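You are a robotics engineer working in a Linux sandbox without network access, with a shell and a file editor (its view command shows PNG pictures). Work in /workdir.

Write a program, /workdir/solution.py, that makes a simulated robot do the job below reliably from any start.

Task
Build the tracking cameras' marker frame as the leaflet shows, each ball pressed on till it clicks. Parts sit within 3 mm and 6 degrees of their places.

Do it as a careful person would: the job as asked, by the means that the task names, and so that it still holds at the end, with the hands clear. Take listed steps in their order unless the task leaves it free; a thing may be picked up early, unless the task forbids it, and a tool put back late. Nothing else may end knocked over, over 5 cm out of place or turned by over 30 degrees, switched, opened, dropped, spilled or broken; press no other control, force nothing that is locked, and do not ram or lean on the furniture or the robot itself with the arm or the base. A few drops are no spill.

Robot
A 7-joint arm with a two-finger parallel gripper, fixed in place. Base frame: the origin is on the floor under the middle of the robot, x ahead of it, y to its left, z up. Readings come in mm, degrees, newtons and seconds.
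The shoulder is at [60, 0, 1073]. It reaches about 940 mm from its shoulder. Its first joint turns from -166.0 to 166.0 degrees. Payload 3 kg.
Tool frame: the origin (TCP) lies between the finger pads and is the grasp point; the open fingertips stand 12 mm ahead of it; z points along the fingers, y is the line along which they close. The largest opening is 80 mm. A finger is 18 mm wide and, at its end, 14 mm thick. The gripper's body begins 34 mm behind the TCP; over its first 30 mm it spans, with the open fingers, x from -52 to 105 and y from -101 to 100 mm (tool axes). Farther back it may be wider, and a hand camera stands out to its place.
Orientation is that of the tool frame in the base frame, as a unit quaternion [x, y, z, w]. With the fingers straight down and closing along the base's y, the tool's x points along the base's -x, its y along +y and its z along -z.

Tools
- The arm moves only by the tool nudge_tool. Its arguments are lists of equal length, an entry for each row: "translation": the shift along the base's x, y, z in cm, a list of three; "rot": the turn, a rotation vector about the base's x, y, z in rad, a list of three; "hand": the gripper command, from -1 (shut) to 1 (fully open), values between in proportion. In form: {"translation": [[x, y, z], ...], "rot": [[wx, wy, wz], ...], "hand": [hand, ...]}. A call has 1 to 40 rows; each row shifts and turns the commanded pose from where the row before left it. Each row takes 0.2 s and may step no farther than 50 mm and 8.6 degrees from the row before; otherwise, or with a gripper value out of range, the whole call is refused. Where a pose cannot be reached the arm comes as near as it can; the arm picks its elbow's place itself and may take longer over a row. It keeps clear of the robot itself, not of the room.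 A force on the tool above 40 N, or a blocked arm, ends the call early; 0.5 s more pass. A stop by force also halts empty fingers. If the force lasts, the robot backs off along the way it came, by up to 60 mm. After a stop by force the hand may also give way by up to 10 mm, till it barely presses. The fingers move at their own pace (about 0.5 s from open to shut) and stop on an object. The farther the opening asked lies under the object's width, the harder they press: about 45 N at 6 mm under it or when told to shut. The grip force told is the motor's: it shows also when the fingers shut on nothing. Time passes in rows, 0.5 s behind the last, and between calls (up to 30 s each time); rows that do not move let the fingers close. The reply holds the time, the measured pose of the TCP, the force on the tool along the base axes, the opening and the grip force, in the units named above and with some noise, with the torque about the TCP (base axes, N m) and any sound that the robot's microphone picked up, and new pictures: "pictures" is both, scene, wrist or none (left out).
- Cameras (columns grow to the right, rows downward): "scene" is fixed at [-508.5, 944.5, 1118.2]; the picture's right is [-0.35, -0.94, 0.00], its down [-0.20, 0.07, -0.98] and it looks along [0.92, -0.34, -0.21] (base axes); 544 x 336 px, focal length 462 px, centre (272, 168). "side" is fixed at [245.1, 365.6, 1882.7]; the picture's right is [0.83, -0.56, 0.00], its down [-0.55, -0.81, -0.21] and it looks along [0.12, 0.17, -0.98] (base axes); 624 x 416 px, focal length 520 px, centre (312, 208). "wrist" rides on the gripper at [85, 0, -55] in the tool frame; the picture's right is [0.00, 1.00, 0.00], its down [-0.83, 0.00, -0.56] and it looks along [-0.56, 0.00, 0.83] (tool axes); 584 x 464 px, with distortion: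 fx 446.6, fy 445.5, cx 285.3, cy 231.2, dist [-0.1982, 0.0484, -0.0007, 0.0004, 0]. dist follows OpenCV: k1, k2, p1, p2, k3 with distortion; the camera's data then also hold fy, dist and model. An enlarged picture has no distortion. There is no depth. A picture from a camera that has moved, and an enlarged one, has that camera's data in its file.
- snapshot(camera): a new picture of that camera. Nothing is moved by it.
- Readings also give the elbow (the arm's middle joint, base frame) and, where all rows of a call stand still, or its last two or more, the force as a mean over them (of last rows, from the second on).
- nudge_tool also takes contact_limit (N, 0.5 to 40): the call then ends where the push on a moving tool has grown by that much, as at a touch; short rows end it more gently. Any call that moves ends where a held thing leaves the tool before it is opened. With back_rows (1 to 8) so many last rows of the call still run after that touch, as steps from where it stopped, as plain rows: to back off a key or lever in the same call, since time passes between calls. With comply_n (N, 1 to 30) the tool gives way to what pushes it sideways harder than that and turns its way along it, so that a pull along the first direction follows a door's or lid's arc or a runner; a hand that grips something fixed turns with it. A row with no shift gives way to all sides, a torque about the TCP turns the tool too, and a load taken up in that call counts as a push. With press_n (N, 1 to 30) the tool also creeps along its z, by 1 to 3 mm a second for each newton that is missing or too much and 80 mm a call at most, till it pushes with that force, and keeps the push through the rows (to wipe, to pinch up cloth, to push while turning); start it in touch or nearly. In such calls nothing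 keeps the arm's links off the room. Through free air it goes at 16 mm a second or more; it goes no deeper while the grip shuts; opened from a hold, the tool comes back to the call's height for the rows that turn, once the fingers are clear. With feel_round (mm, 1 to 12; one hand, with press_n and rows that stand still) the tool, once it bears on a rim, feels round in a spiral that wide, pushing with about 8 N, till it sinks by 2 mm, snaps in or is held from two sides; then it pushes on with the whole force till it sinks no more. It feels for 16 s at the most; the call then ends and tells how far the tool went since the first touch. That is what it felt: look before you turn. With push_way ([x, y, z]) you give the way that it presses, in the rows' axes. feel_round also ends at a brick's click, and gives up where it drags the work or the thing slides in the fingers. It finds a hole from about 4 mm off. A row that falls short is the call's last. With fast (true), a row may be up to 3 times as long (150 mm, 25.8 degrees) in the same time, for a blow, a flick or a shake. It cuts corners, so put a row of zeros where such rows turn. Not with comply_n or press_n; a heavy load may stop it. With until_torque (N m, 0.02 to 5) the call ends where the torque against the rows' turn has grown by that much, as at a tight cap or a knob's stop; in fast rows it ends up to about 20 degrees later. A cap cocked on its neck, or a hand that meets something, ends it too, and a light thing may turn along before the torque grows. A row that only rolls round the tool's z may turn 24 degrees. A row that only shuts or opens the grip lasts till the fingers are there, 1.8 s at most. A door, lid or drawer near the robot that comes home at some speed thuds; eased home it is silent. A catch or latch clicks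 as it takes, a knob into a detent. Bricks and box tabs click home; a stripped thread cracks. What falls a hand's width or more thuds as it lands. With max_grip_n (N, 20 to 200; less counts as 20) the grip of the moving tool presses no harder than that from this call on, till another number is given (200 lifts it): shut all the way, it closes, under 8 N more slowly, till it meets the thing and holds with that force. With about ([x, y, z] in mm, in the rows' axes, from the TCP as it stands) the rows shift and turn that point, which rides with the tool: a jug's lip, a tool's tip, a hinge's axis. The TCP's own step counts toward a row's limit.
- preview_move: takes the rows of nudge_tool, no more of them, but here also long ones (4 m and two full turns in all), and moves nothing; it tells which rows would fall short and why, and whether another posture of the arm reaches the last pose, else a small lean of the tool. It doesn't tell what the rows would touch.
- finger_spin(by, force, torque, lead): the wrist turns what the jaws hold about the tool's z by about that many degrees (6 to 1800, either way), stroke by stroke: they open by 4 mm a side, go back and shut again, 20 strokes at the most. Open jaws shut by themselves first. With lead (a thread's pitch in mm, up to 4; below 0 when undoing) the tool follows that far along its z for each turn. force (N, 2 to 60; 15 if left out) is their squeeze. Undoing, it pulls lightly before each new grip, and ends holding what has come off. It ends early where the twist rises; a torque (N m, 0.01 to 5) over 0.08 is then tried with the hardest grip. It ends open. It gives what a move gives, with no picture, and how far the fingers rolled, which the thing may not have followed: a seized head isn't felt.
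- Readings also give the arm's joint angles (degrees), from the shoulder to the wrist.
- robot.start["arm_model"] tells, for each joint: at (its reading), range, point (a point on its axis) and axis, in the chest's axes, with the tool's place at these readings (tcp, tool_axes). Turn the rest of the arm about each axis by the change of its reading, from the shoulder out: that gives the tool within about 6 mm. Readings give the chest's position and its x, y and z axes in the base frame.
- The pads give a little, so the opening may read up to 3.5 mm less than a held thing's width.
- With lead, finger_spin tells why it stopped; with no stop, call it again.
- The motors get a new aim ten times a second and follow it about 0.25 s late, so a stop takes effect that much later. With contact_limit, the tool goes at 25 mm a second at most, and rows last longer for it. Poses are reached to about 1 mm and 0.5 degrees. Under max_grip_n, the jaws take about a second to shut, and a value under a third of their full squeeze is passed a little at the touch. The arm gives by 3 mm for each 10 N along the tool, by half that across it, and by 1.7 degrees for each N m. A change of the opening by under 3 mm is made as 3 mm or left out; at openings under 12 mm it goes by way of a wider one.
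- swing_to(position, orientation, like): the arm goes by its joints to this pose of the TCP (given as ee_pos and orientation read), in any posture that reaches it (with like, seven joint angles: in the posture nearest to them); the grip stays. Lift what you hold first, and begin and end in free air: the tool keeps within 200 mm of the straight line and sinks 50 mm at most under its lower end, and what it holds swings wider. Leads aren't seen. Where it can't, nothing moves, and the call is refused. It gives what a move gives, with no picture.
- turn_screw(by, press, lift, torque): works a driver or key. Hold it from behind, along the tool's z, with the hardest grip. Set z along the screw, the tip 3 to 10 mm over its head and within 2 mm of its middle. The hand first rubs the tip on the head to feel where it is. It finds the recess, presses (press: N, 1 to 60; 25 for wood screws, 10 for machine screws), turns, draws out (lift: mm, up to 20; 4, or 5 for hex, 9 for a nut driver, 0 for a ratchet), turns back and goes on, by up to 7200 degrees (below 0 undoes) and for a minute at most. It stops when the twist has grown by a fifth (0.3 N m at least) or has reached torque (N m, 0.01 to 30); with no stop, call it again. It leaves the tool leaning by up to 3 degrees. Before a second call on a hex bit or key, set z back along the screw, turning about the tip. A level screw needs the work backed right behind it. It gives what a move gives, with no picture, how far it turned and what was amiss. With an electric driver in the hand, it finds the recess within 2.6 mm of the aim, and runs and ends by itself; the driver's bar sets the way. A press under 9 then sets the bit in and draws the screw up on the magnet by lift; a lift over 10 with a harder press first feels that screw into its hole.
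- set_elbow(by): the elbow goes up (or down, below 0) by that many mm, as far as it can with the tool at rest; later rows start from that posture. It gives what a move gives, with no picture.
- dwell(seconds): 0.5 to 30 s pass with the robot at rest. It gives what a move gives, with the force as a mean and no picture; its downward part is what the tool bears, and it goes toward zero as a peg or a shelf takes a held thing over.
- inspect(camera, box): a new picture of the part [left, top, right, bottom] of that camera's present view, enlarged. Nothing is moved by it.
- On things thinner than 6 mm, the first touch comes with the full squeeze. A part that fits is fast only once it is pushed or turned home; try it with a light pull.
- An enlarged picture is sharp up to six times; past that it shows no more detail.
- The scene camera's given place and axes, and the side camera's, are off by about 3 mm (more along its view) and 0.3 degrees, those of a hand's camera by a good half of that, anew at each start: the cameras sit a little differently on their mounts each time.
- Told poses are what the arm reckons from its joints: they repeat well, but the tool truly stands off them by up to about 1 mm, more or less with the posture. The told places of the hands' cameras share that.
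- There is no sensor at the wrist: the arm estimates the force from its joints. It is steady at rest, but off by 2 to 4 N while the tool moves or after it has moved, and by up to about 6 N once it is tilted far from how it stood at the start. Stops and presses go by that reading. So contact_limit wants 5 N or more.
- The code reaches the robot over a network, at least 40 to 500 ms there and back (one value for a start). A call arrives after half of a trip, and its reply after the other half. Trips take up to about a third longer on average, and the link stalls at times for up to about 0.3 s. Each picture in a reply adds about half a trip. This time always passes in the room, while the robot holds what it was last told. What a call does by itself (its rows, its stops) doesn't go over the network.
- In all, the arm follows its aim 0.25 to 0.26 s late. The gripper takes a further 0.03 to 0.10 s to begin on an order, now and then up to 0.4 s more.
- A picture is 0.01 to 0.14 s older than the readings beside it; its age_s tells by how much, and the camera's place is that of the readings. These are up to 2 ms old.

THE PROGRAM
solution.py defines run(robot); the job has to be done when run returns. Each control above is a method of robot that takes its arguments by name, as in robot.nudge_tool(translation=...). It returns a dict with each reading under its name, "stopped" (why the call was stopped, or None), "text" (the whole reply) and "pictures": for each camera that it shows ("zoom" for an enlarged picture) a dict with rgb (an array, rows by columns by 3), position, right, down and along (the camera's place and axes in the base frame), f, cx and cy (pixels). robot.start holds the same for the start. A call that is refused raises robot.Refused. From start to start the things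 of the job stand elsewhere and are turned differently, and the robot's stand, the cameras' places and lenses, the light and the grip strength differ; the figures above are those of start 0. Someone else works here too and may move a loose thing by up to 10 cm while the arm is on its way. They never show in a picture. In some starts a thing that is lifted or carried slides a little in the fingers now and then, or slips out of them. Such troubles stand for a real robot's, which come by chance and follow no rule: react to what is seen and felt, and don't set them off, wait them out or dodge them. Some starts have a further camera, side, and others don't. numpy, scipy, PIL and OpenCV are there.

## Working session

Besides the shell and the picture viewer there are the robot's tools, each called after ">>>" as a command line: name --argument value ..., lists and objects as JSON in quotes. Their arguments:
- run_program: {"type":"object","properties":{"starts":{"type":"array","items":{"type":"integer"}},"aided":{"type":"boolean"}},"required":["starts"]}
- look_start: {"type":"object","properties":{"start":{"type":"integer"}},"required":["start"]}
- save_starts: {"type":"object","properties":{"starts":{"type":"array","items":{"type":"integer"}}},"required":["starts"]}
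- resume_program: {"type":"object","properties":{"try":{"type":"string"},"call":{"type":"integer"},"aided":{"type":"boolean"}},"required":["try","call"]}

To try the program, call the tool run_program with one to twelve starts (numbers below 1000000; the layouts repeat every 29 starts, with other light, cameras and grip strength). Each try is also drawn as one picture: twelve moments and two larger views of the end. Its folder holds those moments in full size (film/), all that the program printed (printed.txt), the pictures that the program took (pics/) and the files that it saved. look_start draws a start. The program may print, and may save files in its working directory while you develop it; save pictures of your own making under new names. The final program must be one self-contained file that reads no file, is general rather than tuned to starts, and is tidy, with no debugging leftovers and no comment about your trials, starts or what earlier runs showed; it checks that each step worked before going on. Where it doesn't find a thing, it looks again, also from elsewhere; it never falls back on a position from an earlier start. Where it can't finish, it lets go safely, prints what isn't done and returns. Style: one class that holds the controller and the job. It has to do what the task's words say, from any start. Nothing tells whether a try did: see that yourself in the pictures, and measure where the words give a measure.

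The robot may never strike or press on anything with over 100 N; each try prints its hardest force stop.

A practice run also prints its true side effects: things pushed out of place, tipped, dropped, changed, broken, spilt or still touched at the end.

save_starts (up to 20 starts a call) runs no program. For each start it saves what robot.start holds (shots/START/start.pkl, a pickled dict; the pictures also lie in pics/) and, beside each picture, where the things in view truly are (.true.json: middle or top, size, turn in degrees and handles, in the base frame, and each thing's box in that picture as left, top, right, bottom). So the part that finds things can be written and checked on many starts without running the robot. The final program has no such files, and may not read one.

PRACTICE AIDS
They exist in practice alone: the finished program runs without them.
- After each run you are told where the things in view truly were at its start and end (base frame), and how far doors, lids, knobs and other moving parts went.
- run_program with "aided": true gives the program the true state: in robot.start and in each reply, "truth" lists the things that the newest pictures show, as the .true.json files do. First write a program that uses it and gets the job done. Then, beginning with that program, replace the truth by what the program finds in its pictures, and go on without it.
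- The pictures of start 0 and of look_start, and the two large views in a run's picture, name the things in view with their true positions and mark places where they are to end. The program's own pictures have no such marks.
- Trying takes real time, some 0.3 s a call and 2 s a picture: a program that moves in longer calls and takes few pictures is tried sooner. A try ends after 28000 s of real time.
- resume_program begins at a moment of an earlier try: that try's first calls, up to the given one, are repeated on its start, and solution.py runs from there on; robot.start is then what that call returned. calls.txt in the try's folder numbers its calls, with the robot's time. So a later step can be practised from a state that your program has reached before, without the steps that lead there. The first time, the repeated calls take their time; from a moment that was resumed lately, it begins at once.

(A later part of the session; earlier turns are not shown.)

```bash
cd /workdir; cat > dev/sum.sh <<'E'
#!/bin/bash
for d in /workdir/runs/$1_start*; do echo "== ${d##*/} sinks: $(grep -o 'sink [0-9.-]*/6' $d/printed.txt | sed 's/sink //;s/\/6//' | tr '\n' ' ')"; grep "Setback\|LOOSE\|STOP\|DROP\|LIES\|DRAG\|PARK\|Error\|fitted\|built\|swing False" $d/printed.txt | cut -c1-${2:-200}; done
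E
chmod +x dev/sum.sh; dev/sum.sh 017 330
```

```text
== 017_start12 sinks: 6.2 6.2 6.6 6.3 7.1 6.2 6.0 2.6 6.2 
The frame is built.
== 017_start2 sinks: 7.7 7.6 6.4 6.1 7.2 6.5 6.6 6.4 
The frame is built.
== 017_start20 sinks: 6.8 6.8 6.3 3.9 6.8 3.1 7.4 
[80 p22] PARK ('red post',) cost 0.2 cpu 0.9 grip [ 0.  0. 42.] tilt 10 [457.41 624.35] 0 -> [497.41 564.35] 0
[171 p28] PARK ('green arm',) cost inf cpu 0.7 grip [32.  0. 16.] tilt -10 [314.47 727.46] 126 -> [274.47 727.46] 166
[171 p28] DRAG green arm
[538 p71] DROP first ball at [412.49 526.27 919.39] from (array([611., 399., 816.]), 532.0) ['heard: thud'] ['advance', 'insert', 'travel', 'swing']
Setback: the first ball has left the fingers.
[558 p79] LIES {((663.0, 378.0, 811.0), -22.0, 0), ((349.0, 664.0, 785.0), 65.0, 79), ((354.0, 657.0, 785.0), 65.0, 79), ((351.0, 661.0, 785.0), 65.0, 79), ((353.0, 658.0, 785.0), 65.0, 79), ((561.0, 419.0, 811.0), -22.0, 0), ((350.0, 663.0, 785.0), 65.0, 79), ((352.0, 660.0, 785.0), 65.0, 79), ((357.0, 653.0, 785.0), 65.0, 79),
Setback: not in sight: third ball.
Setback: not in sight: third ball.
[582 p87]    STOP None None [-0.5, 0.8, 0.9] [  0.81  -2.07 -31.3 ] ['out of reach, approached as far as the arm can: row 2 (row 2: the arm is stretched; short by 32.0 mm and 0.0 degrees)']
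Setback: not in sight: third ball.
Setback: not in sight: third ball.
Setback: not in sight: third ball.
[642 p111]    STOP None None [0.0, 0.2, -1.3] [ -1.96  -0.05 -31.2 ] ['out of reach, approached as far as the arm can: row 2 (row 2: the arm is stretched; short by 29.0 mm and 0.0 degrees)']
Setback: not in sight: third ball.
[664 p119]    STOP None None [0.0, -0.2, 0.1] [ -0.04  -0.41 -11.9 ] ['out of reach, approached as far as the arm can: row 3 (row 3: the arm is stretched; short by 12.0 mm and 0.0 degrees)']
Not fitted: first ball, second ball, third ball.
== 017_start26 sinks: 2.3 2.8 7.6 2.5 6.9 6.2 7.0 6.1 6.1 6.2 1.8 6.2 
[135 p25] PARK ('green arm',) cost inf cpu 0.7 grip [32.  0. 16.] tilt -10 [296.01 781.18] -27 -> [236.01 701.18] -7
[135 p25] DRAG green arm
[485 p58]    grip green post d [ 0.58 -0.39 -0.48] [ 0.02 -6.59  0.  ] sup 0.97 tcp [ 6.32  0.73 67.18] LOOSE
[636 p76]    grip second ball d [-1.01 -1.06  0.79] [-0.02  0.55 -0.  ] sup 0.59 tcp [-0.04  0.75 18.33] LOOSE
[692 p82]    grip third ball d [-1.59 -1.03  0.22] [ 0.01  0.91 -0.  ] sup 0.97 tcp [ 0.18  0.76 19.42] LOOSE
The frame is built.
== 017_start3 sinks: 6.7 7.0 7.3 6.3 6.1 6.1 6.3 6.4 
The frame is built.
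== 017_start5 sinks: 
    _say(self, 'DROP', self.held, 'at', (self.tool @ self.grip)[:3, 3], 'from', _last['took'], [l for l in self.reply['text'].split('\n') if l.split(':')[0] not in self.robot.start and 'joints allow' not in l], [f.name for f in _tb.extract_stack()[-7:-2] if f.name != 'outer'])
KeyError: 'took'
== 017_start7 sinks: 
[113 p23]    STOP stopped in row 10: the force on the tool changed by as much as was asked; the commanded pose now lies on the row's line, as far along as the tool got None [1.5, 0.3, 1.9] [ 0.96 -0.5  12.66] []
Setback: the fingers did not get down to the block.
[221 p37] PARK ('red arm',) cost 2.6 cpu 0.6 grip [79.2  0.  16. ] tilt -10 [143.01 848.55] -58 -> [223.01 748.55] -18
Setback: the red arm is not where it was.
[252 p47] PARK ('red arm',) cost 3.7 cpu 0.5 grip [126.4   0.   16. ] tilt -10 [103.69 907.29] -59 -> [163.69 767.29] -19
[302 p50] PARK ('green arm',) cost 4.4 cpu 0.5 grip [110.   0.  16.] tilt 22 [361.93 841.36] -160 -> [301.93 621.36] -40
[314 p52]    swing False [385.69 550.38 896.92] [ 55.26  27.75  -0.   107.78  31.09  46.44  73.88] [  78.5   65.5    1.4   50.6  -24.8   54.8 -108.1]
[314 p52]    swing False [385.69 550.38 918.92] [ 55.06  25.62   0.   107.63  30.01  48.47  75.28] [  78.5   65.5    1.4   50.6  -24.8   54.8 -108.1]
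[316 p52]    swing False [385.69 550.38 874.92] [ 55.45  30.01  -0.   107.71  32.25  44.51  72.43] [  78.4   63.     1.8   51.4  -24.7   56.4 -108.6]
[316 p52]    swing False [385.69 550.38 896.92] [ 55.26  27.75  -0.   107.78  31.09  46.44  73.88] [  78.4   63.     1.8   51.4  -24.7   56.4 -108.6]
[316 p52]    swing False [385.69 550.38 918.92] [ 55.06  25.62   0.   107.63  30.01  48.47  75.28] [  78.4   63.     1.8   51.4  -24.7   56.4 -108.6]
[316 p52]    swing False [385.69 550.38 940.92] [ 54.87  23.63   0.   107.25  28.99  50.6   76.65] [  78.4   63.     1.8   51.4  -24.7   56.4 -108.6]
[318 p52]    swing False [385.69 550.38 852.92] [ 55.65  32.38   0.   107.41  33.47  42.69  70.95] [  78.3   61.1    2.2   51.4  -24.6   58.4 -109.4]
[318 p52]    swing False [385.69 550.38 874.92] [ 55.45  30.01  -0.   107.71  32.25  44.51  72.43] [  78.3   61.1    2.2   51.4  -24.6   58.4 -109.4]
[318 p52]    swing False [385.69 550.38 896.92] [ 55.26  27.75  -0.   107.78  31.09  46.44  73.88] [  78.3   61.1    2.2   51.4  -24.6   58.4 -109.4]
[318 p52]    swing False [385.69 550.38 918.92] [ 55.06  25.62   0.   107.63  30.01  48.47  75.28] [  78.3   61.1    2.2   51.4  -24.6   58.4 -109.4]
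[318 p52]    swing False [385.69 550.38 940.92] [ 54.87  23.63   0.   107.25  28.99  50.6   76.65] [  78.3   61.1    2.2   51.4  -24.6   58.4 -109.4]
[318 p52]    swing False [385.69 550.38 962.92] [ 54.68  21.78   0.   106.65  28.05  52.82  77.98] [  78.3   61.1    2.2   51.4  -24.6   58.4 -109.4]
[320 p52]    swing False [385.69 550.38 852.92] [ 55.65  32.38   0.   107.41  33.47  42.69  70.95] [  78.2   59.3    2.6   50.9  -24.4   60.5 -110.2]
[320 p52]    swing False [385.69 550.38 874.92] [ 55.45  30.01  -0.   107.71  32.25  44.51  72.43] [  78.2   59.3    2.6   50.9  -24.4   60.5 -110.2]
[320 p52]    swing False [385.69 550.38 896.92] [ 55.26  27.75  -0.   107.78  31.09  46.44  73.88] [  78.2   59.3    2.6   50.9  -24.4   60.5 -110.2]
[320 p52]    swing False [385.69 550.38 918.92] [ 55.06  25.62   0.   107.63  30.01  48.47  75.28] [  78.2   59.3    2.6   50.9  -24.4   60.5 -110.2]
[320 p52]    swing False [385.69 550.38 940.92] [ 54.87  23.63   0.   107.25  28.99  50.6   76.65] [  78.2   59.3    2.6   50.9  -24.4   60.5 -110.2]
[320 p52]    swing False [385.69 550.38 962.92] [ 54.68  21.78   0.   106.65  28.05  52.82  77.98] [  78.2   59.3    2.6   50.9  -24.4   60.5 -110.2]
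[320 p52]    swing False [385.69 550.38 984.92] [ 54.5   20.09   0.   105.83  27.18  55.12  79.26] [  78.2   59.3    2.6   50.9  -24.4   60.5 -110.2]
[322 p52]    swing False [385.69 550.38 830.92] [ 55.85  34.88   0.   106.89  34.75  40.98  69.44] [  78.2   57.9    2.9   49.9  -24.2   62.9 -111. ]
[322 p52]    swing False [385.69 550.38 852.92] [ 55.65  32.38   0.   107.41  33.47  42.69  70.95] [  78.2   57.9    2.9   49.9  -24.2   62.9 -111. ]
[322 p52]    swing False [385.69 550.38 874.92] [ 55.45  30.01  -0.   107.71  32.25  44.51  72.43] [  78.2   57.9    2.9   49.9  -24.2   62.9 -111. ]
[322 p52]    swing False [385.69 550.38 896.92] [ 55.26  27.75  -0.   107.78  31.09  46.44  73.88] [  78.2   57.9    2.9   49.9  -24.2   62.9 -111. ]
[322 p52]    swing False [385.69 550.38 918.92] [ 55.06  25.62   0.   107.63  30.01  48.47  75.28] [  78.2   57.9    2.9   49.9  -24.2   62.9 -111. ]
[322 p52]    swing False [385.69 550.38 940.92] [ 54.87  23.63   0.   107.25  28.99  50.6   76.65] [  78.2   57.9    2.9   49.9  -24.2   62.9 -111. ]
[322 p52]    swing False [385.69 550.38 962.92] [ 54.68  21.78   0.   106.65  28.05  52.82  77.98] [  78.2   57.9    2.9   49.9  -24.2   62.9 -111. ]
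[322 p52]    swing False [385.69 550.38 984.92] [ 54.5   20.09   0.   105.83  27.18  55.12  79.26] [  78.2   57.9    2.9   49.9  -24.2   62.9 -111. ]
[322 p52]    swing False [ 385.69  550.38 1006.92] [ 54.32  18.55  -0.   104.78  26.39  57.5   80.51] [  78.2   57.9    2.9   49.9  -24.2   62.9 -111. ]
[325 p52]    swing False [385.69 550.38 830.92] [ 55.85  34.88   0.   106.89  34.75  40.98  69.44] [  78.2   56.8    3.3   48.2  -23.9   65.5 -112. ]
[325 p52]    swing False [385.69 550.38 852.92] [ 55.65  32.38   0.   107.41  33.47  42.69  70.95] [  78.2   56.8    3.3   48.2  -23.9   65.5 -112. ]
[325 p52]    swing False [385.69 550.38 874.92] [ 55.45  30.01  -0.   107.71  32.25  44.51  72.43] [  78.2   56.8    3.3   48.2  -23.9   65.5 -112. ]
[325 p52]    swing False [385.69 550.38 896.92] [ 55.26  27.75  -0.   107.78  31.09  46.44  73.88] [  78.2   56.8    3.3   48.2  -23.9   65.5 -112. ]
[325 p52]    swing False [385.69 550.38 918.92] [ 55.06  25.62   0.   107.63  30.01  48.47  75.28] [  78.2   56.8    3.3   48.2  -23.9   65.5 -112. ]
[325 p52]    swing False [385.69 550.38 940.92] [ 54.87  23.63   0.   107.25  28.99  50.6   76.65] [  78.2   56.8    3.3   48.2  -23.9   65.5 -112. ]
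[325 p52]    swing False [385.69 550.38 962.92] [ 54.68  21.78   0.   106.65  28.05  52.82  77.98] [  78.2   56.8    3.3   48.2  -23.9   65.5 -112. ]
[325 p52]    swing False [385.69 550.38 984.92] [ 54.5   20.09   0.   105.83  27.18  55.12  79.26] [  78.2   56.8    3.3   48.2  -23.9   65.5 -112. ]
[325 p52]    swing False [ 385.69  550.38 1006.92] [ 54.32  18.55  -0.   104.78  26.39  57.5   80.51] [  78.2   56.8    3.3   48.2  -23.9   65.5 -112. ]
[325 p52]    swing False [ 385.69  550.38 1028.92] [ 54.14  17.17   0.   103.51  25.67  59.95  81.71] [  78.2   56.8    3.3   48.2  -23.9   65.5 -112. ]
[327 p52]    swing False [385.69 550.38 830.92] [ 55.85  34.88   0.   106.89  34.75  40.98  69.44] [  78.3   56.6    3.5   45.2  -23.6   68.7 -113.1]
[327 p52]    swing False [385.69 550.38 852.92] [ 55.65  32.38   0.   107.41  33.47  42.69  70.95] [  78.3   56.6    3.5   45.2  -23.6   68.7 -113.1]
[327 p52]    swing False [385.69 550.38 874.92] [ 55.45  30.01  -0.   107.71  32.25  44.51  72.43] [  78.3   56.6    3.5   45.2  -23.6   68.7 -113.1]
[327 p52]    swing False [385.69 550.38 896.92] [ 55.26  27.75  -0.   107.78  31.09  46.44  73.88] [  78.3   56.6    3.5   45.2  -23.6   68.7 -113.1]
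[327 p52]    swing False [385.69 550.38 918.92] [ 55.06  25.62   0.   107.63  30.01  48.47  75.28] [  78.3   56.6    3.5   45.2  -23.6   68.7 -113.1]
[327 p52]    swing False [385.69 550.38 940.92] [ 54.87  23.63   0.   107.25  28.99  50.6   76.65] [  78.3   56.6    3.5   45.2  -23.6   68.7 -113.1]
[327 p52]    swing False [385.69 550.38 962.92] [ 54.68  21.78   0.   106.65  28.05  52.82  77.98] [  78.3   56.6    3.5   45.2  -23.6   68.7 -113.1]
[327 p52]    swing False [385.69 550.38 984.92] [ 54.5   20.09   0.   105.83  27.18  55.12  79.26] [  78.3   56.6    3.5   45.2  -23.6   68.7 -113.1]
[327 p52]    swing False [ 385.69  550.38 1006.92] [ 54.32  18.55  -0.   104.78  26.39  57.5   80.51] [  78.3   56.6    3.5   45.2  -23.6   68.7 -113.1]
[327 p52]    swing False [ 385.69  550.38 1028.92] [ 54.14  17.17   0.   103.51  25.67  59.95  81.71] [  78.3   56.6    3.5   45.2  -23.6   68.7 -113.1]
[327 p52]    swing False [ 385.69  550.38 1050.92] [ 53.97  15.97   0.   102.    25.02  62.46  82.88] [  78.3   56.6    3.5   45.2  -23.6   68.7 -113.1]
[330 p52]    swing False [385.69 550.38 830.92] [ 55.85  34.88   0.   106.89  34.75  40.98  69.44] [  78.5   57.     3.7   40.8  -23.3   72.3 -114.5]
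[330 p52]    swing False [385.69 550.38 852.92] [ 55.65  32.38   0.   107.41  33.47  42.69  70.95] [  78.5   57.     3.7   40.8  -23.3   72.3 -114.5]
[330 p52]    swing False [385.69 550.38 874.92] [ 55.45  30.01  -0.   107.71  32.25  44.51  72.43] [  78.5   57.     3.7   40.8  -23.3   72.3 -114.5]
[330 p52]    swing False [385.69 550.38 896.92] [ 55.26  27.75  -0.   107.78  31.09  46.44  73.88] [  78.5   57.     3.7   40.8  -23.3   72.3 -114.5]
[330 p52]    swing False [385.69 550.38 918.92] [ 55.06  25.62   0.   107.63  30.01  48.47  75.28] [  78.5   57.     3.7   40.8  -23.3   72.3 -114.5]
[330 p52]    swing False [385.69 550.38 940.92] [ 54.87  23.63   0.   107.25  28.99  50.6   76.65] [  78.5   57.     3.7   40.8  -23.3   72.3 -114.5]
[330 p52]    swing False [385.69 550.38 962.92] [ 54.68  21.78   0.   106.65  28.05  52.82  77.98] [  78.5   57.     3.7   40.8  -23.3   72.3 -114.5]
[330 p52]    swing False [385.69 550.38 984.92] [ 54.5   20.09   0.   105.83  27.18  55.12  79.26] [  78.5   57.     3.7   40.8  -23.3   72.3 -114.5]
[330 p52]    swing False [ 385.69  550.38 1006.92] [ 54.32  18.55  -0.   104.78  26.39  57.5   80.51] [  78.5   57.     3.7   40.8  -23.3   72.3 -114.5]
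[330 p52]    swing False [ 385.69  550.38 1028.92] [ 54.14  17.17   0.   103.51  25.67  59.95  81.71] [  78.5   57.     3.7   40.8  -23.3   72.3 -114.5]
[330 p52]    swing False [ 385.69  550.38 1050.92] [ 53.97  15.97   0.   102.    25.02  62.46  82.88] [  78.5   57.     3.7   40.8  -23.3   72.3 -114.5]
[330 p52]    swing False [ 385.69  550.38 1072.92] [ 53.81  14.94  -0.   100.25  24.44  65.05  84.02] [  78.5   57.     3.7   40.8  -23.3   72.3 -114.5]
[330 p52]    swing False [ 385.69  550.38 1094.92] [53.64 14.09 -0.   98.26 23.93 67.69 85.14] [  78.5   57.     3.7   40.8  -23.3   72.3 -114.5]
[334 p52]    swing False [385.69 550.38 830.92] [ 55.85  34.88   0.   106.89  34.75  40.98  69.44] [  79.1   59.7    3.6   32.4  -22.7   77.7 -116.4]
[334 p52]    swing False [385.69 550.38 852.92] [ 55.65  32.38   0.   107.41  33.47  42.69  70.95] [  79.1   59.7    3.6   32.4  -22.7   77.7 -116.4]
[334 p52]    swing False [385.69 550.38 874.92] [ 55.45  30.01  -0.   107.71  32.25  44.51  72.43] [  79.1   59.7    3.6   32.4  -22.7   77.7 -116.4]
[334 p52]    swing False [385.69 550.38 896.92] [ 55.26  27.75  -0.   107.78  31.09  46.44  73.88] [  79.1   59.7    3.6   32.4  -22.7   77.7 -116.4]
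[334 p52]    swing False [385.69 550.38 918.92] [ 55.06  25.62   0.   107.63  30.01  48.47  75.28] [  79.1   59.7    3.6   32.4  -22.7   77.7 -116.4]
[334 p52]    swing False [385.69 550.38 940.92] [ 54.87  23.63   0.   107.25  28.99  50.6   76.65] [  79.1   59.7    3.6   32.4  -22.7   77.7 -116.4]
[334 p52]    swing False [385.69 550.38 962.92] [ 54.68  21.78   0.   106.65  28.05  52.82  77.98] [  79.1   59.7    3.6   32.4  -22.7   77.7 -116.4]
[334 p52]    swing False [385.69 550.38 984.92] [ 54.5   20.09   0.   105.83  27.18  55.12  79.26] [  79.1   59.7    3.6   32.4  -22.7   77.7 -116.4]
[334 p52]    swing False [ 385.69  550.38 1006.92] [ 54.32  18.55  -0.   104.78  26.39  57.5   80.51] [  79.1   59.7    3.6   32.4  -22.7   77.7 -116.4]
[334 p52]    swing False [ 385.69  550.38 1028.92] [ 54.14  17.17   0.   103.51  25.67  59.95  81.71] [  79.1   59.7    3.6   32.4  -22.7   77.7 -116.4]
[334 p52]    swing False [ 385.69  550.38 1050.92] [ 53.97  15.97   0.   102.    25.02  62.46  82.88] [  79.1   59.7    3.6   32.4  -22.7   77.7 -116.4]
[334 p52]    swing False [ 385.69  550.38 1072.92] [ 53.81  14.94  -0.   100.25  24.44  65.05  84.02] [  79.1   59.7    3.6   32.4  -22.7   77.7 -116.4]
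[334 p52]    swing False [ 385.69  550.38 1094.92] [53.64 14.09 -0.   98.26 23.93 67.69 85.14] [  79.1   59.7    3.6   32.4  -22.7   77.7 -116.4]
[334 p52]    swing False [ 385.69  550.38 1116.92] [53.48 13.44 -0.   96.02 23.48 70.4  86.24] [  79.1   59.7    3.6   32.4  -22.7   77.7 -116.4]
[338 p52]    STOP None None [0.8, -0.6, -3.2] [  0.21  -2.   -16.7 ] ['out of reach, approached as far as the arm can: row 1 (row 1: the arm is stretched; short by 16.0 mm and 0.0 degrees)']
< truncated lines 119-437 >
...]
[480 p45]    swing False [ 610.36  467.11 1078.61] [35.26 34.52 -0.   68.69 19.84 79.86 79.06] [  22.9   27.    22.6   43.5  -14.9   91.2 -168.7]
[480 p45]    swing False [ 610.36  467.11 1100.61] [35.14 34.55 -0.   65.51 19.67 82.87 80.02] [  22.9   27.    22.6   43.5  -14.9   91.2 -168.7]
[480 p45]    swing False [ 610.36  467.11 1122.61] [35.01 34.94 -0.   61.73 19.55 86.11 81.04] [  22.9   27.    22.6   43.5  -14.9   91.2 -168.7]
[480 p45]    swing False [ 610.36  467.11 1144.61] [34.86 35.81  0.   57.15 19.5  89.66 82.15] [  22.9   27.    22.6   43.5  -14.9   91.2 -168.7]
[480 p45]    swing False [ 610.36  467.11 1166.61] [34.7  37.39 -0.   51.34 19.53 93.69 83.4 ] [  22.9   27.    22.6   43.5  -14.9   91.2 -168.7]
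[480 p45]    swing False [ 610.36  467.11 1188.61] [34.49 40.36  0.   43.1  19.72 98.73 84.99] [  22.9   27.    22.6   43.5  -14.9   91.2 -168.7]
[487 p45]    STOP None None [-1.0, 2.2, -1.5] [ -0.35   0.25 -12.1 ] ['out of reach, approached as far as the arm can: row 1 (row 1: the arm is stretched; short by 13.0 mm and 0.0 degrees)']
[489 p45]    swing False [610.36 467.11 880.61] [36.25 44.62 -0.   80.75 23.01 58.87 71.36] [  18.7   18.1   23.6   55.2  -11.5   88.1 -168.9]
[489 p45]    swing False [610.36 467.11 902.61] [36.15 42.79  0.   80.57 22.55 60.76 72.17] [  18.7   18.1   23.6   55.2  -11.5   88.1 -168.9]
[489 p45]    swing False [610.36 467.11 924.61] [36.04 41.11 -0.   80.13 22.1  62.75 72.99] [  18.7   18.1   23.6   55.2  -11.5   88.1 -168.9]
[489 p45]    swing False [610.36 467.11 946.61] [35.94 39.6  -0.   79.42 21.69 64.85 73.82] [  18.7   18.1   23.6   55.2  -11.5   88.1 -168.9]
[489 p45]    swing False [610.36 467.11 968.61] [35.83 38.25 -0.   78.43 21.29 67.06 74.66] [  18.7   18.1   23.6   55.2  -11.5   88.1 -168.9]
[489 p45]    swing False [610.36 467.11 990.61] [35.72 37.08 -0.   77.15 20.93 69.37 75.51] [  18.7   18.1   23.6   55.2  -11.5   88.1 -168.9]
[489 p45]    swing False [ 610.36  467.11 1012.61] [35.61 36.11 -0.   75.57 20.6  71.8  76.37] [  18.7   18.1   23.6   55.2  -11.5   88.1 -168.9]
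[489 p45]    swing False [ 610.36  467.11 1034.61] [35.5  35.34 -0.   73.65 20.31 74.35 77.24] [  18.7   18.1   23.6   55.2  -11.5   88.1 -168.9]
[489 p45]    swing False [ 610.36  467.11 1056.61] [35.38 34.8   0.   71.38 20.05 77.03 78.14] [  18.7   18.1   23.6   55.2  -11.5   88.1 -168.9]
[489 p45]    swing False [ 610.36  467.11 1078.61] [35.26 34.52 -0.   68.69 19.84 79.86 79.06] [  18.7   18.1   23.6   55.2  -11.5   88.1 -168.9]
[489 p45]    swing False [ 610.36  467.11 1100.61] [35.14 34.55 -0.   65.51 19.67 82.87 80.02] [  18.7   18.1   23.6   55.2  -11.5   88.1 -168.9]
[489 p45]    swing False [ 610.36  467.11 1122.61] [35.01 34.94 -0.   61.73 19.55 86.11 81.04] [  18.7   18.1   23.6   55.2  -11.5   88.1 -168.9]
[489 p45]    swing False [ 610.36  467.11 1144.61] [34.86 35.81  0.   57.15 19.5  89.66 82.15] [  18.7   18.1   23.6   55.2  -11.5   88.1 -168.9]
[489 p45]    swing False [ 610.36  467.11 1166.61] [34.7  37.39 -0.   51.34 19.53 93.69 83.4 ] [  18.7   18.1   23.6   55.2  -11.5   88.1 -168.9]
[489 p45]    swing False [ 610.36  467.11 1188.61] [34.49 40.36  0.   43.1  19.72 98.73 84.99] [  18.7   18.1   23.6   55.2  -11.5   88.1 -168.9]
[496 p45]    swing False [610.36 467.11 880.61] [36.25 44.62 -0.   80.75 23.01 58.87 71.36] [  22.6   24.6   23.3   40.6  -14.8   96.3 -169.1]
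[496 p45]    swing False [610.36 467.11 902.61] [36.15 42.79  0.   80.57 22.55 60.76 72.17] [  22.6   24.6   23.3   40.6  -14.8   96.3 -169.1]
[496 p45]    swing False [610.36 467.11 924.61] [36.04 41.11 -0.   80.13 22.1  62.75 72.99] [  22.6   24.6   23.3   40.6  -14.8   96.3 -169.1]
[496 p45]    swing False [610.36 467.11 946.61] [35.94 39.6  -0.   79.42 21.69 64.85 73.82] [  22.6   24.6   23.3   40.6  -14.8   96.3 -169.1]
[496 p45]    swing False [610.36 467.11 968.61] [35.83 38.25 -0.   78.43 21.29 67.06 74.66] [  22.6   24.6   23.3   40.6  -14.8   96.3 -169.1]
[496 p45]    swing False [610.36 467.11 990.61] [35.72 37.08 -0.   77.15 20.93 69.37 75.51] [  22.6   24.6   23.3   40.6  -14.8   96.3 -169.1]
[496 p45]    swing False [ 610.36  467.11 1012.61] [35.61 36.11 -0.   75.57 20.6  71.8  76.37] [  22.6   24.6   23.3   40.6  -14.8   96.3 -169.1]
[496 p45]    swing False [ 610.36  467.11 1034.61] [35.5  35.34 -0.   73.65 20.31 74.35 77.24] [  22.6   24.6   23.3   40.6  -14.8   96.3 -169.1]
[496 p45]    swing False [ 610.36  467.11 1056.61] [35.38 34.8   0.   71.38 20.05 77.03 78.14] [  22.6   24.6   23.3   40.6  -14.8   96.3 -169.1]
[496 p45]    swing False [ 610.36  467.11 1078.61] [35.26 34.52 -0.   68.69 19.84 79.86 79.06] [  22.6   24.6   23.3   40.6  -14.8   96.3 -169.1]
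[496 p45]    swing False [ 610.36  467.11 1100.61] [35.14 34.55 -0.   65.51 19.67 82.87 80.02] [  22.6   24.6   23.3   40.6  -14.8   96.3 -169.1]
[496 p45]    swing False [ 610.36  467.11 1122.61] [35.01 34.94 -0.   61.73 19.55 86.11 81.04] [  22.6   24.6   23.3   40.6  -14.8   96.3 -169.1]
[496 p45]    swing False [ 610.36  467.11 1144.61] [34.86 35.81  0.   57.15 19.5  89.66 82.15] [  22.6   24.6   23.3   40.6  -14.8   96.3 -169.1]
[496 p45]    swing False [ 610.36  467.11 1166.61] [34.7  37.39 -0.   51.34 19.53 93.69 83.4 ] [  22.6   24.6   23.3   40.6  -14.8   96.3 -169.1]
[496 p45]    swing False [ 610.36  467.11 1188.61] [34.49 40.36  0.   43.1  19.72 98.73 84.99] [  22.6   24.6   23.3   40.6  -14.8   96.3 -169.1]
[503 p45]    STOP None None [-2.3, 0.6, -2.1] [ -0.36  -0.04 -17.3 ] ['out of reach, approached as far as the arm can: row 1 (row 1: the arm is stretched; short by 17.0 mm and 0.0 degrees)']
[505 p45]    swing False [610.36 467.11 880.61] [36.25 44.62 -0.   80.75 23.01 58.87 71.36] [  22.4   14.1   17.4   54.8   -8.1   91.8 -170.3]
[505 p45]    swing False [610.36 467.11 902.61] [36.15 42.79  0.   80.57 22.55 60.76 72.17] [  22.4   14.1   17.4   54.8   -8.1   91.8 -170.3]
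[505 p45]    swing False [610.36 467.11 924.61] [36.04 41.11 -0.   80.13 22.1  62.75 72.99] [  22.4   14.1   17.4   54.8   -8.1   91.8 -170.3]
[505 p45]    swing False [610.36 467.11 946.61] [35.94 39.6  -0.   79.42 21.69 64.85 73.82] [  22.4   14.1   17.4   54.8   -8.1   91.8 -170.3]
[505 p45]    swing False [610.36 467.11 968.61] [35.83 38.25 -0.   78.43 21.29 67.06 74.66] [  22.4   14.1   17.4   54.8   -8.1   91.8 -170.3]
[505 p45]    swing False [610.36 467.11 990.61] [35.72 37.08 -0.   77.15 20.93 69.37 75.51] [  22.4   14.1   17.4   54.8   -8.1   91.8 -170.3]
[505 p45]    swing False [ 610.36  467.11 1012.61] [35.61 36.11 -0.   75.57 20.6  71.8  76.37] [  22.4   14.1   17.4   54.8   -8.1   91.8 -170.3]
[505 p45]    swing False [ 610.36  467.11 1034.61] [35.5  35.34 -0.   73.65 20.31 74.35 77.24] [  22.4   14.1   17.4   54.8   -8.1   91.8 -170.3]
[505 p45]    swing False [ 610.36  467.11 1056.61] [35.38 34.8   0.   71.38 20.05 77.03 78.14] [  22.4   14.1   17.4   54.8   -8.1   91.8 -170.3]
[505 p45]    swing False [ 610.36  467.11 1078.61] [35.26 34.52 -0.   68.69 19.84 79.86 79.06] [  22.4   14.1   17.4   54.8   -8.1   91.8 -170.3]
[505 p45]    swing False [ 610.36  467.11 1100.61] [35.14 34.55 -0.   65.51 19.67 82.87 80.02] [  22.4   14.1   17.4   54.8   -8.1   91.8 -170.3]
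[505 p45]    swing False [ 610.36  467.11 1122.61] [35.01 34.94 -0.   61.73 19.55 86.11 81.04] [  22.4   14.1   17.4   54.8   -8.1   91.8 -170.3]
[505 p45]    swing False [ 610.36  467.11 1144.61] [34.86 35.81  0.   57.15 19.5  89.66 82.15] [  22.4   14.1   17.4   54.8   -8.1   91.8 -170.3]
[505 p45]    swing False [ 610.36  467.11 1166.61] [34.7  37.39 -0.   51.34 19.53 93.69 83.4 ] [  22.4   14.1   17.4   54.8   -8.1   91.8 -170.3]
[505 p45]    swing False [ 610.36  467.11 1188.61] [34.49 40.36  0.   43.1  19.72 98.73 84.99] [  22.4   14.1   17.4   54.8   -8.1   91.8 -170.3]
[512 p45]    swing False [610.36 467.11 880.61] [36.25 44.62 -0.   80.75 23.01 58.87 71.36] [  26.2   22.9   17.4   36.3  -11.7  101.7 -170.4]
[512 p45]    swing False [610.36 467.11 902.61] [36.15 42.79  0.   80.57 22.55 60.76 72.17] [  26.2   22.9   17.4   36.3  -11.7  101.7 -170.4]
[512 p45]    swing False [610.36 467.11 924.61] [36.04 41.11 -0.   80.13 22.1  62.75 72.99] [  26.2   22.9   17.4   36.3  -11.7  101.7 -170.4]
[512 p45]    swing False [610.36 467.11 946.61] [35.94 39.6  -0.   79.42 21.69 64.85 73.82] [  26.2   22.9   17.4   36.3  -11.7  101.7 -170.4]
[512 p45]    swing False [610.36 467.11 968.61] [35.83 38.25 -0.   78.43 21.29 67.06 74.66] [  26.2   22.9   17.4   36.3  -11.7  101.7 -170.4]
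[512 p45]    swing False [610.36 467.11 990.61] [35.72 37.08 -0.   77.15 20.93 69.37 75.51] [  26.2   22.9   17.4   36.3  -11.7  101.7 -170.4]
[512 p45]    swing False [ 610.36  467.11 1012.61] [35.61 36.11 -0.   75.57 20.6  71.8  76.37] [  26.2   22.9   17.4   36.3  -11.7  101.7 -170.4]
[512 p45]    swing False [ 610.36  467.11 1034.61] [35.5  35.34 -0.   73.65 20.31 74.35 77.24] [  26.2   22.9   17.4   36.3  -11.7  101.7 -170.4]
[512 p45]    swing False [ 610.36  467.11 1056.61] [35.38 34.8   0.   71.38 20.05 77.03 78.14] [  26.2   22.9   17.4   36.3  -11.7  101.7 -170.4]
[512 p45]    swing False [ 610.36  467.11 1078.61] [35.26 34.52 -0.   68.69 19.84 79.86 79.06] [  26.2   22.9   17.4   36.3  -11.7  101.7 -170.4]
[512 p45]    swing False [ 610.36  467.11 1100.61] [35.14 34.55 -0.   65.51 19.67 82.87 80.02] [  26.2   22.9   17.4   36.3  -11.7  101.7 -170.4]
[512 p45]    swing False [ 610.36  467.11 1122.61] [35.01 34.94 -0.   61.73 19.55 86.11 81.04] [  26.2   22.9   17.4   36.3  -11.7  101.7 -170.4]
[512 p45]    swing False [ 610.36  467.11 1144.61] [34.86 35.81  0.   57.15 19.5  89.66 82.15] [  26.2   22.9   17.4   36.3  -11.7  101.7 -170.4]
[512 p45]    swing False [ 610.36  467.11 1166.61] [34.7  37.39 -0.   51.34 19.53 93.69 83.4 ] [  26.2   22.9   17.4   36.3  -11.7  101.7 -170.4]
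[512 p45]    swing False [ 610.36  467.11 1188.61] [34.49 40.36  0.   43.1  19.72 98.73 84.99] [  26.2   22.9   17.4   36.3  -11.7  101.7 -170.4]
[520 p45]    STOP None None [-2.2, 1.3, -0.6] [ -0.36  -1.23 -20.6 ] ['out of reach, approached as far as the arm can: row 1 (row 1: the arm is stretched; short by 21.0 mm and 0.0 degrees)']
[521 p45]    swing False [610.36 467.11 880.61] [36.25 44.62 -0.   80.75 23.01 58.87 71.36] [  22.2   11.2   17.1   53.6   -7.2   95.8 -170.8]
[521 p45]    swing False [610.36 467.11 902.61] [36.15 42.79  0.   80.57 22.55 60.76 72.17] [  22.2   11.2   17.1   53.6   -7.2   95.8 -170.8]
[521 p45]    swing False [610.36 467.11 924.61] [36.04 41.11 -0.   80.13 22.1  62.75 72.99] [  22.2   11.2   17.1   53.6   -7.2   95.8 -170.8]
[521 p45]    swing False [610.36 467.11 946.61] [35.94 39.6  -0.   79.42 21.69 64.85 73.82] [  22.2   11.2   17.1   53.6   -7.2   95.8 -170.8]
[521 p45]    swing False [610.36 467.11 968.61] [35.83 38.25 -0.   78.43 21.29 67.06 74.66] [  22.2   11.2   17.1   53.6   -7.2   95.8 -170.8]
[521 p45]    swing False [610.36 467.11 990.61] [35.72 37.08 -0.   77.15 20.93 69.37 75.51] [  22.2   11.2   17.1   53.6   -7.2   95.8 -170.8]
[521 p45]    swing False [ 610.36  467.11 1012.61] [35.61 36.11 -0.   75.57 20.6  71.8  76.37] [  22.2   11.2   17.1   53.6   -7.2   95.8 -170.8]
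[521 p45]    swing False [ 610.36  467.11 1034.61] [35.5  35.34 -0.   73.65 20.31 74.35 77.24] [  22.2   11.2   17.1   53.6   -7.2   95.8 -170.8]
[521 p45]    swing False [ 610.36  467.11 1056.61] [35.38 34.8   0.   71.38 20.05 77.03 78.14] [  22.2   11.2   17.1   53.6   -7.2   95.8 -170.8]
[521 p45]    swing False [ 610.36  467.11 1078.61] [35.26 34.52 -0.   68.69 19.84 79.86 79.06] [  22.2   11.2   17.1   53.6   -7.2   95.8 -170.8]
[521 p45]    swing False [ 610.36  467.11 1100.61] [35.14 34.55 -0.   65.51 19.67 82.87 80.02] [  22.2   11.2   17.1   53.6   -7.2   95.8 -170.8]
[521 p45]    swing False [ 610.36  467.11 1122.61] [35.01 34.94 -0.   61.73 19.55 86.11 81.04] [  22.2   11.2   17.1   53.6   -7.2   95.8 -170.8]
[521 p45]    swing False [ 610.36  467.11 1144.61] [34.86 35.81  0.   57.15 19.5  89.66 82.15] [  22.2   11.2   17.1   53.6   -7.2   95.8 -170.8]
[521 p45]    swing False [ 610.36  467.11 1166.61] [34.7  37.39 -0.   51.34 19.53 93.69 83.4 ] [  22.2   11.2   17.1   53.6   -7.2   95.8 -170.8]
[521 p45]    swing False [ 610.36  467.11 1188.61] [34.49 40.36  0.   43.1  19.72 98.73 84.99] [  22.2   11.2   17.1   53.6   -7.2   95.8 -170.8]
[528 p45]    swing False [610.36 467.11 880.61] [36.25 44.62 -0.   80.75 23.01 58.87 71.36] [  27.4   22.6   17.2   30.4  -12.2  107.6 -170.9]
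[528 p45]    swing False [610.36 467.11 902.61] [36.15 42.79  0.   80.57 22.55 60.76 72.17] [  27.4   22.6   17.2   30.4  -12.2  107.6 -170.9]
[528 p45]    swing False [610.36 467.11 924.61] [36.04 41.11 -0.   80.13 22.1  62.75 72.99] [  27.4   22.6   17.2   30.4  -12.2  107.6 -170.9]
[528 p45]    swing False [610.36 467.11 946.61] [35.94 39.6  -0.   79.42 21.69 64.85 73.82] [  27.4   22.6   17.2   30.4  -12.2  107.6 -170.9]
[528 p45]    swing False [610.36 467.11 968.61] [35.83 38.25 -0.   78.43 21.29 67.06 74.66] [  27.4   22.6   17.2   30.4  -12.2  107.6 -170.9]
[528 p45]    swing False [610.36 467.11 990.61] [35.72 37.08 -0.   77.15 20.93 69.37 75.51] [  27.4   22.6   17.2   30.4  -12.2  107.6 -170.9]
[528 p45]    swing False [ 610.36  467.11 1012.61] [35.61 36.11 -0.   75.57 20.6  71.8  76.37] [  27.4   22.6   17.2   30.4  -12.2  107.6 -170.9]
[528 p45]    swing False [ 610.36  467.11 1034.61] [35.5  35.34 -0.   73.65 20.31 74.35 77.24] [  27.4   22.6   17.2   30.4  -12.2  107.6 -170.9]
[528 p45]    swing False [ 610.36  467.11 1056.61] [35.38 34.8   0.   71.38 20.05 77.03 78.14] [  27.4   22.6   17.2   30.4  -12.2  107.6 -170.9]
[528 p45]    swing False [ 610.36  467.11 1078.61] [35.26 34.52 -0.   68.69 19.84 79.86 79.06] [  27.4   22.6   17.2   30.4  -12.2  107.6 -170.9]
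[528 p45]    swing False [ 610.36  467.11 1100.61] [35.14 34.55 -0.   65.51 19.67 82.87 80.02] [  27.4   22.6   17.2   30.4  -12.2  107.6 -170.9]
[528 p45]    swing False [ 610.36  467.11 1122.61] [35.01 34.94 -0.   61.73 19.55 86.11 81.04] [  27.4   22.6   17.2   30.4  -12.2  107.6 -170.9]
[528 p45]    swing False [ 610.36  467.11 1144.61] [34.86 35.81  0.   57.15 19.5  89.66 82.15] [  27.4   22.6   17.2   30.4  -12.2  107.6 -170.9]
[528 p45]    swing False [ 610.36  467.11 1166.61] [34.7  37.39 -0.   51.34 19.53 93.69 83.4 ] [  27.4   22.6   17.2   30.4  -12.2  107.6 -170.9]
[528 p45]    swing False [ 610.36  467.11 1188.61] [34.49 40.36  0.   43.1  19.72 98.73 84.99] [  27.4   22.6   17.2   30.4  -12.2  107.6 -170.9]
[536 p45]    STOP None None [-2.3, 1.0, -0.1] [ -1.24   0.74 -23.7 ] ['out of reach, approached as far as the arm can: row 1 (row 1: the arm is stretched; short by 24.0 mm and 0.0 degrees)']
    raise RuntimeError("there is no free way for the hand")
RuntimeError: there is no free way for the hand
    raise RuntimeError("there is no free way for the hand")
RuntimeError: there is no free way for the hand
```

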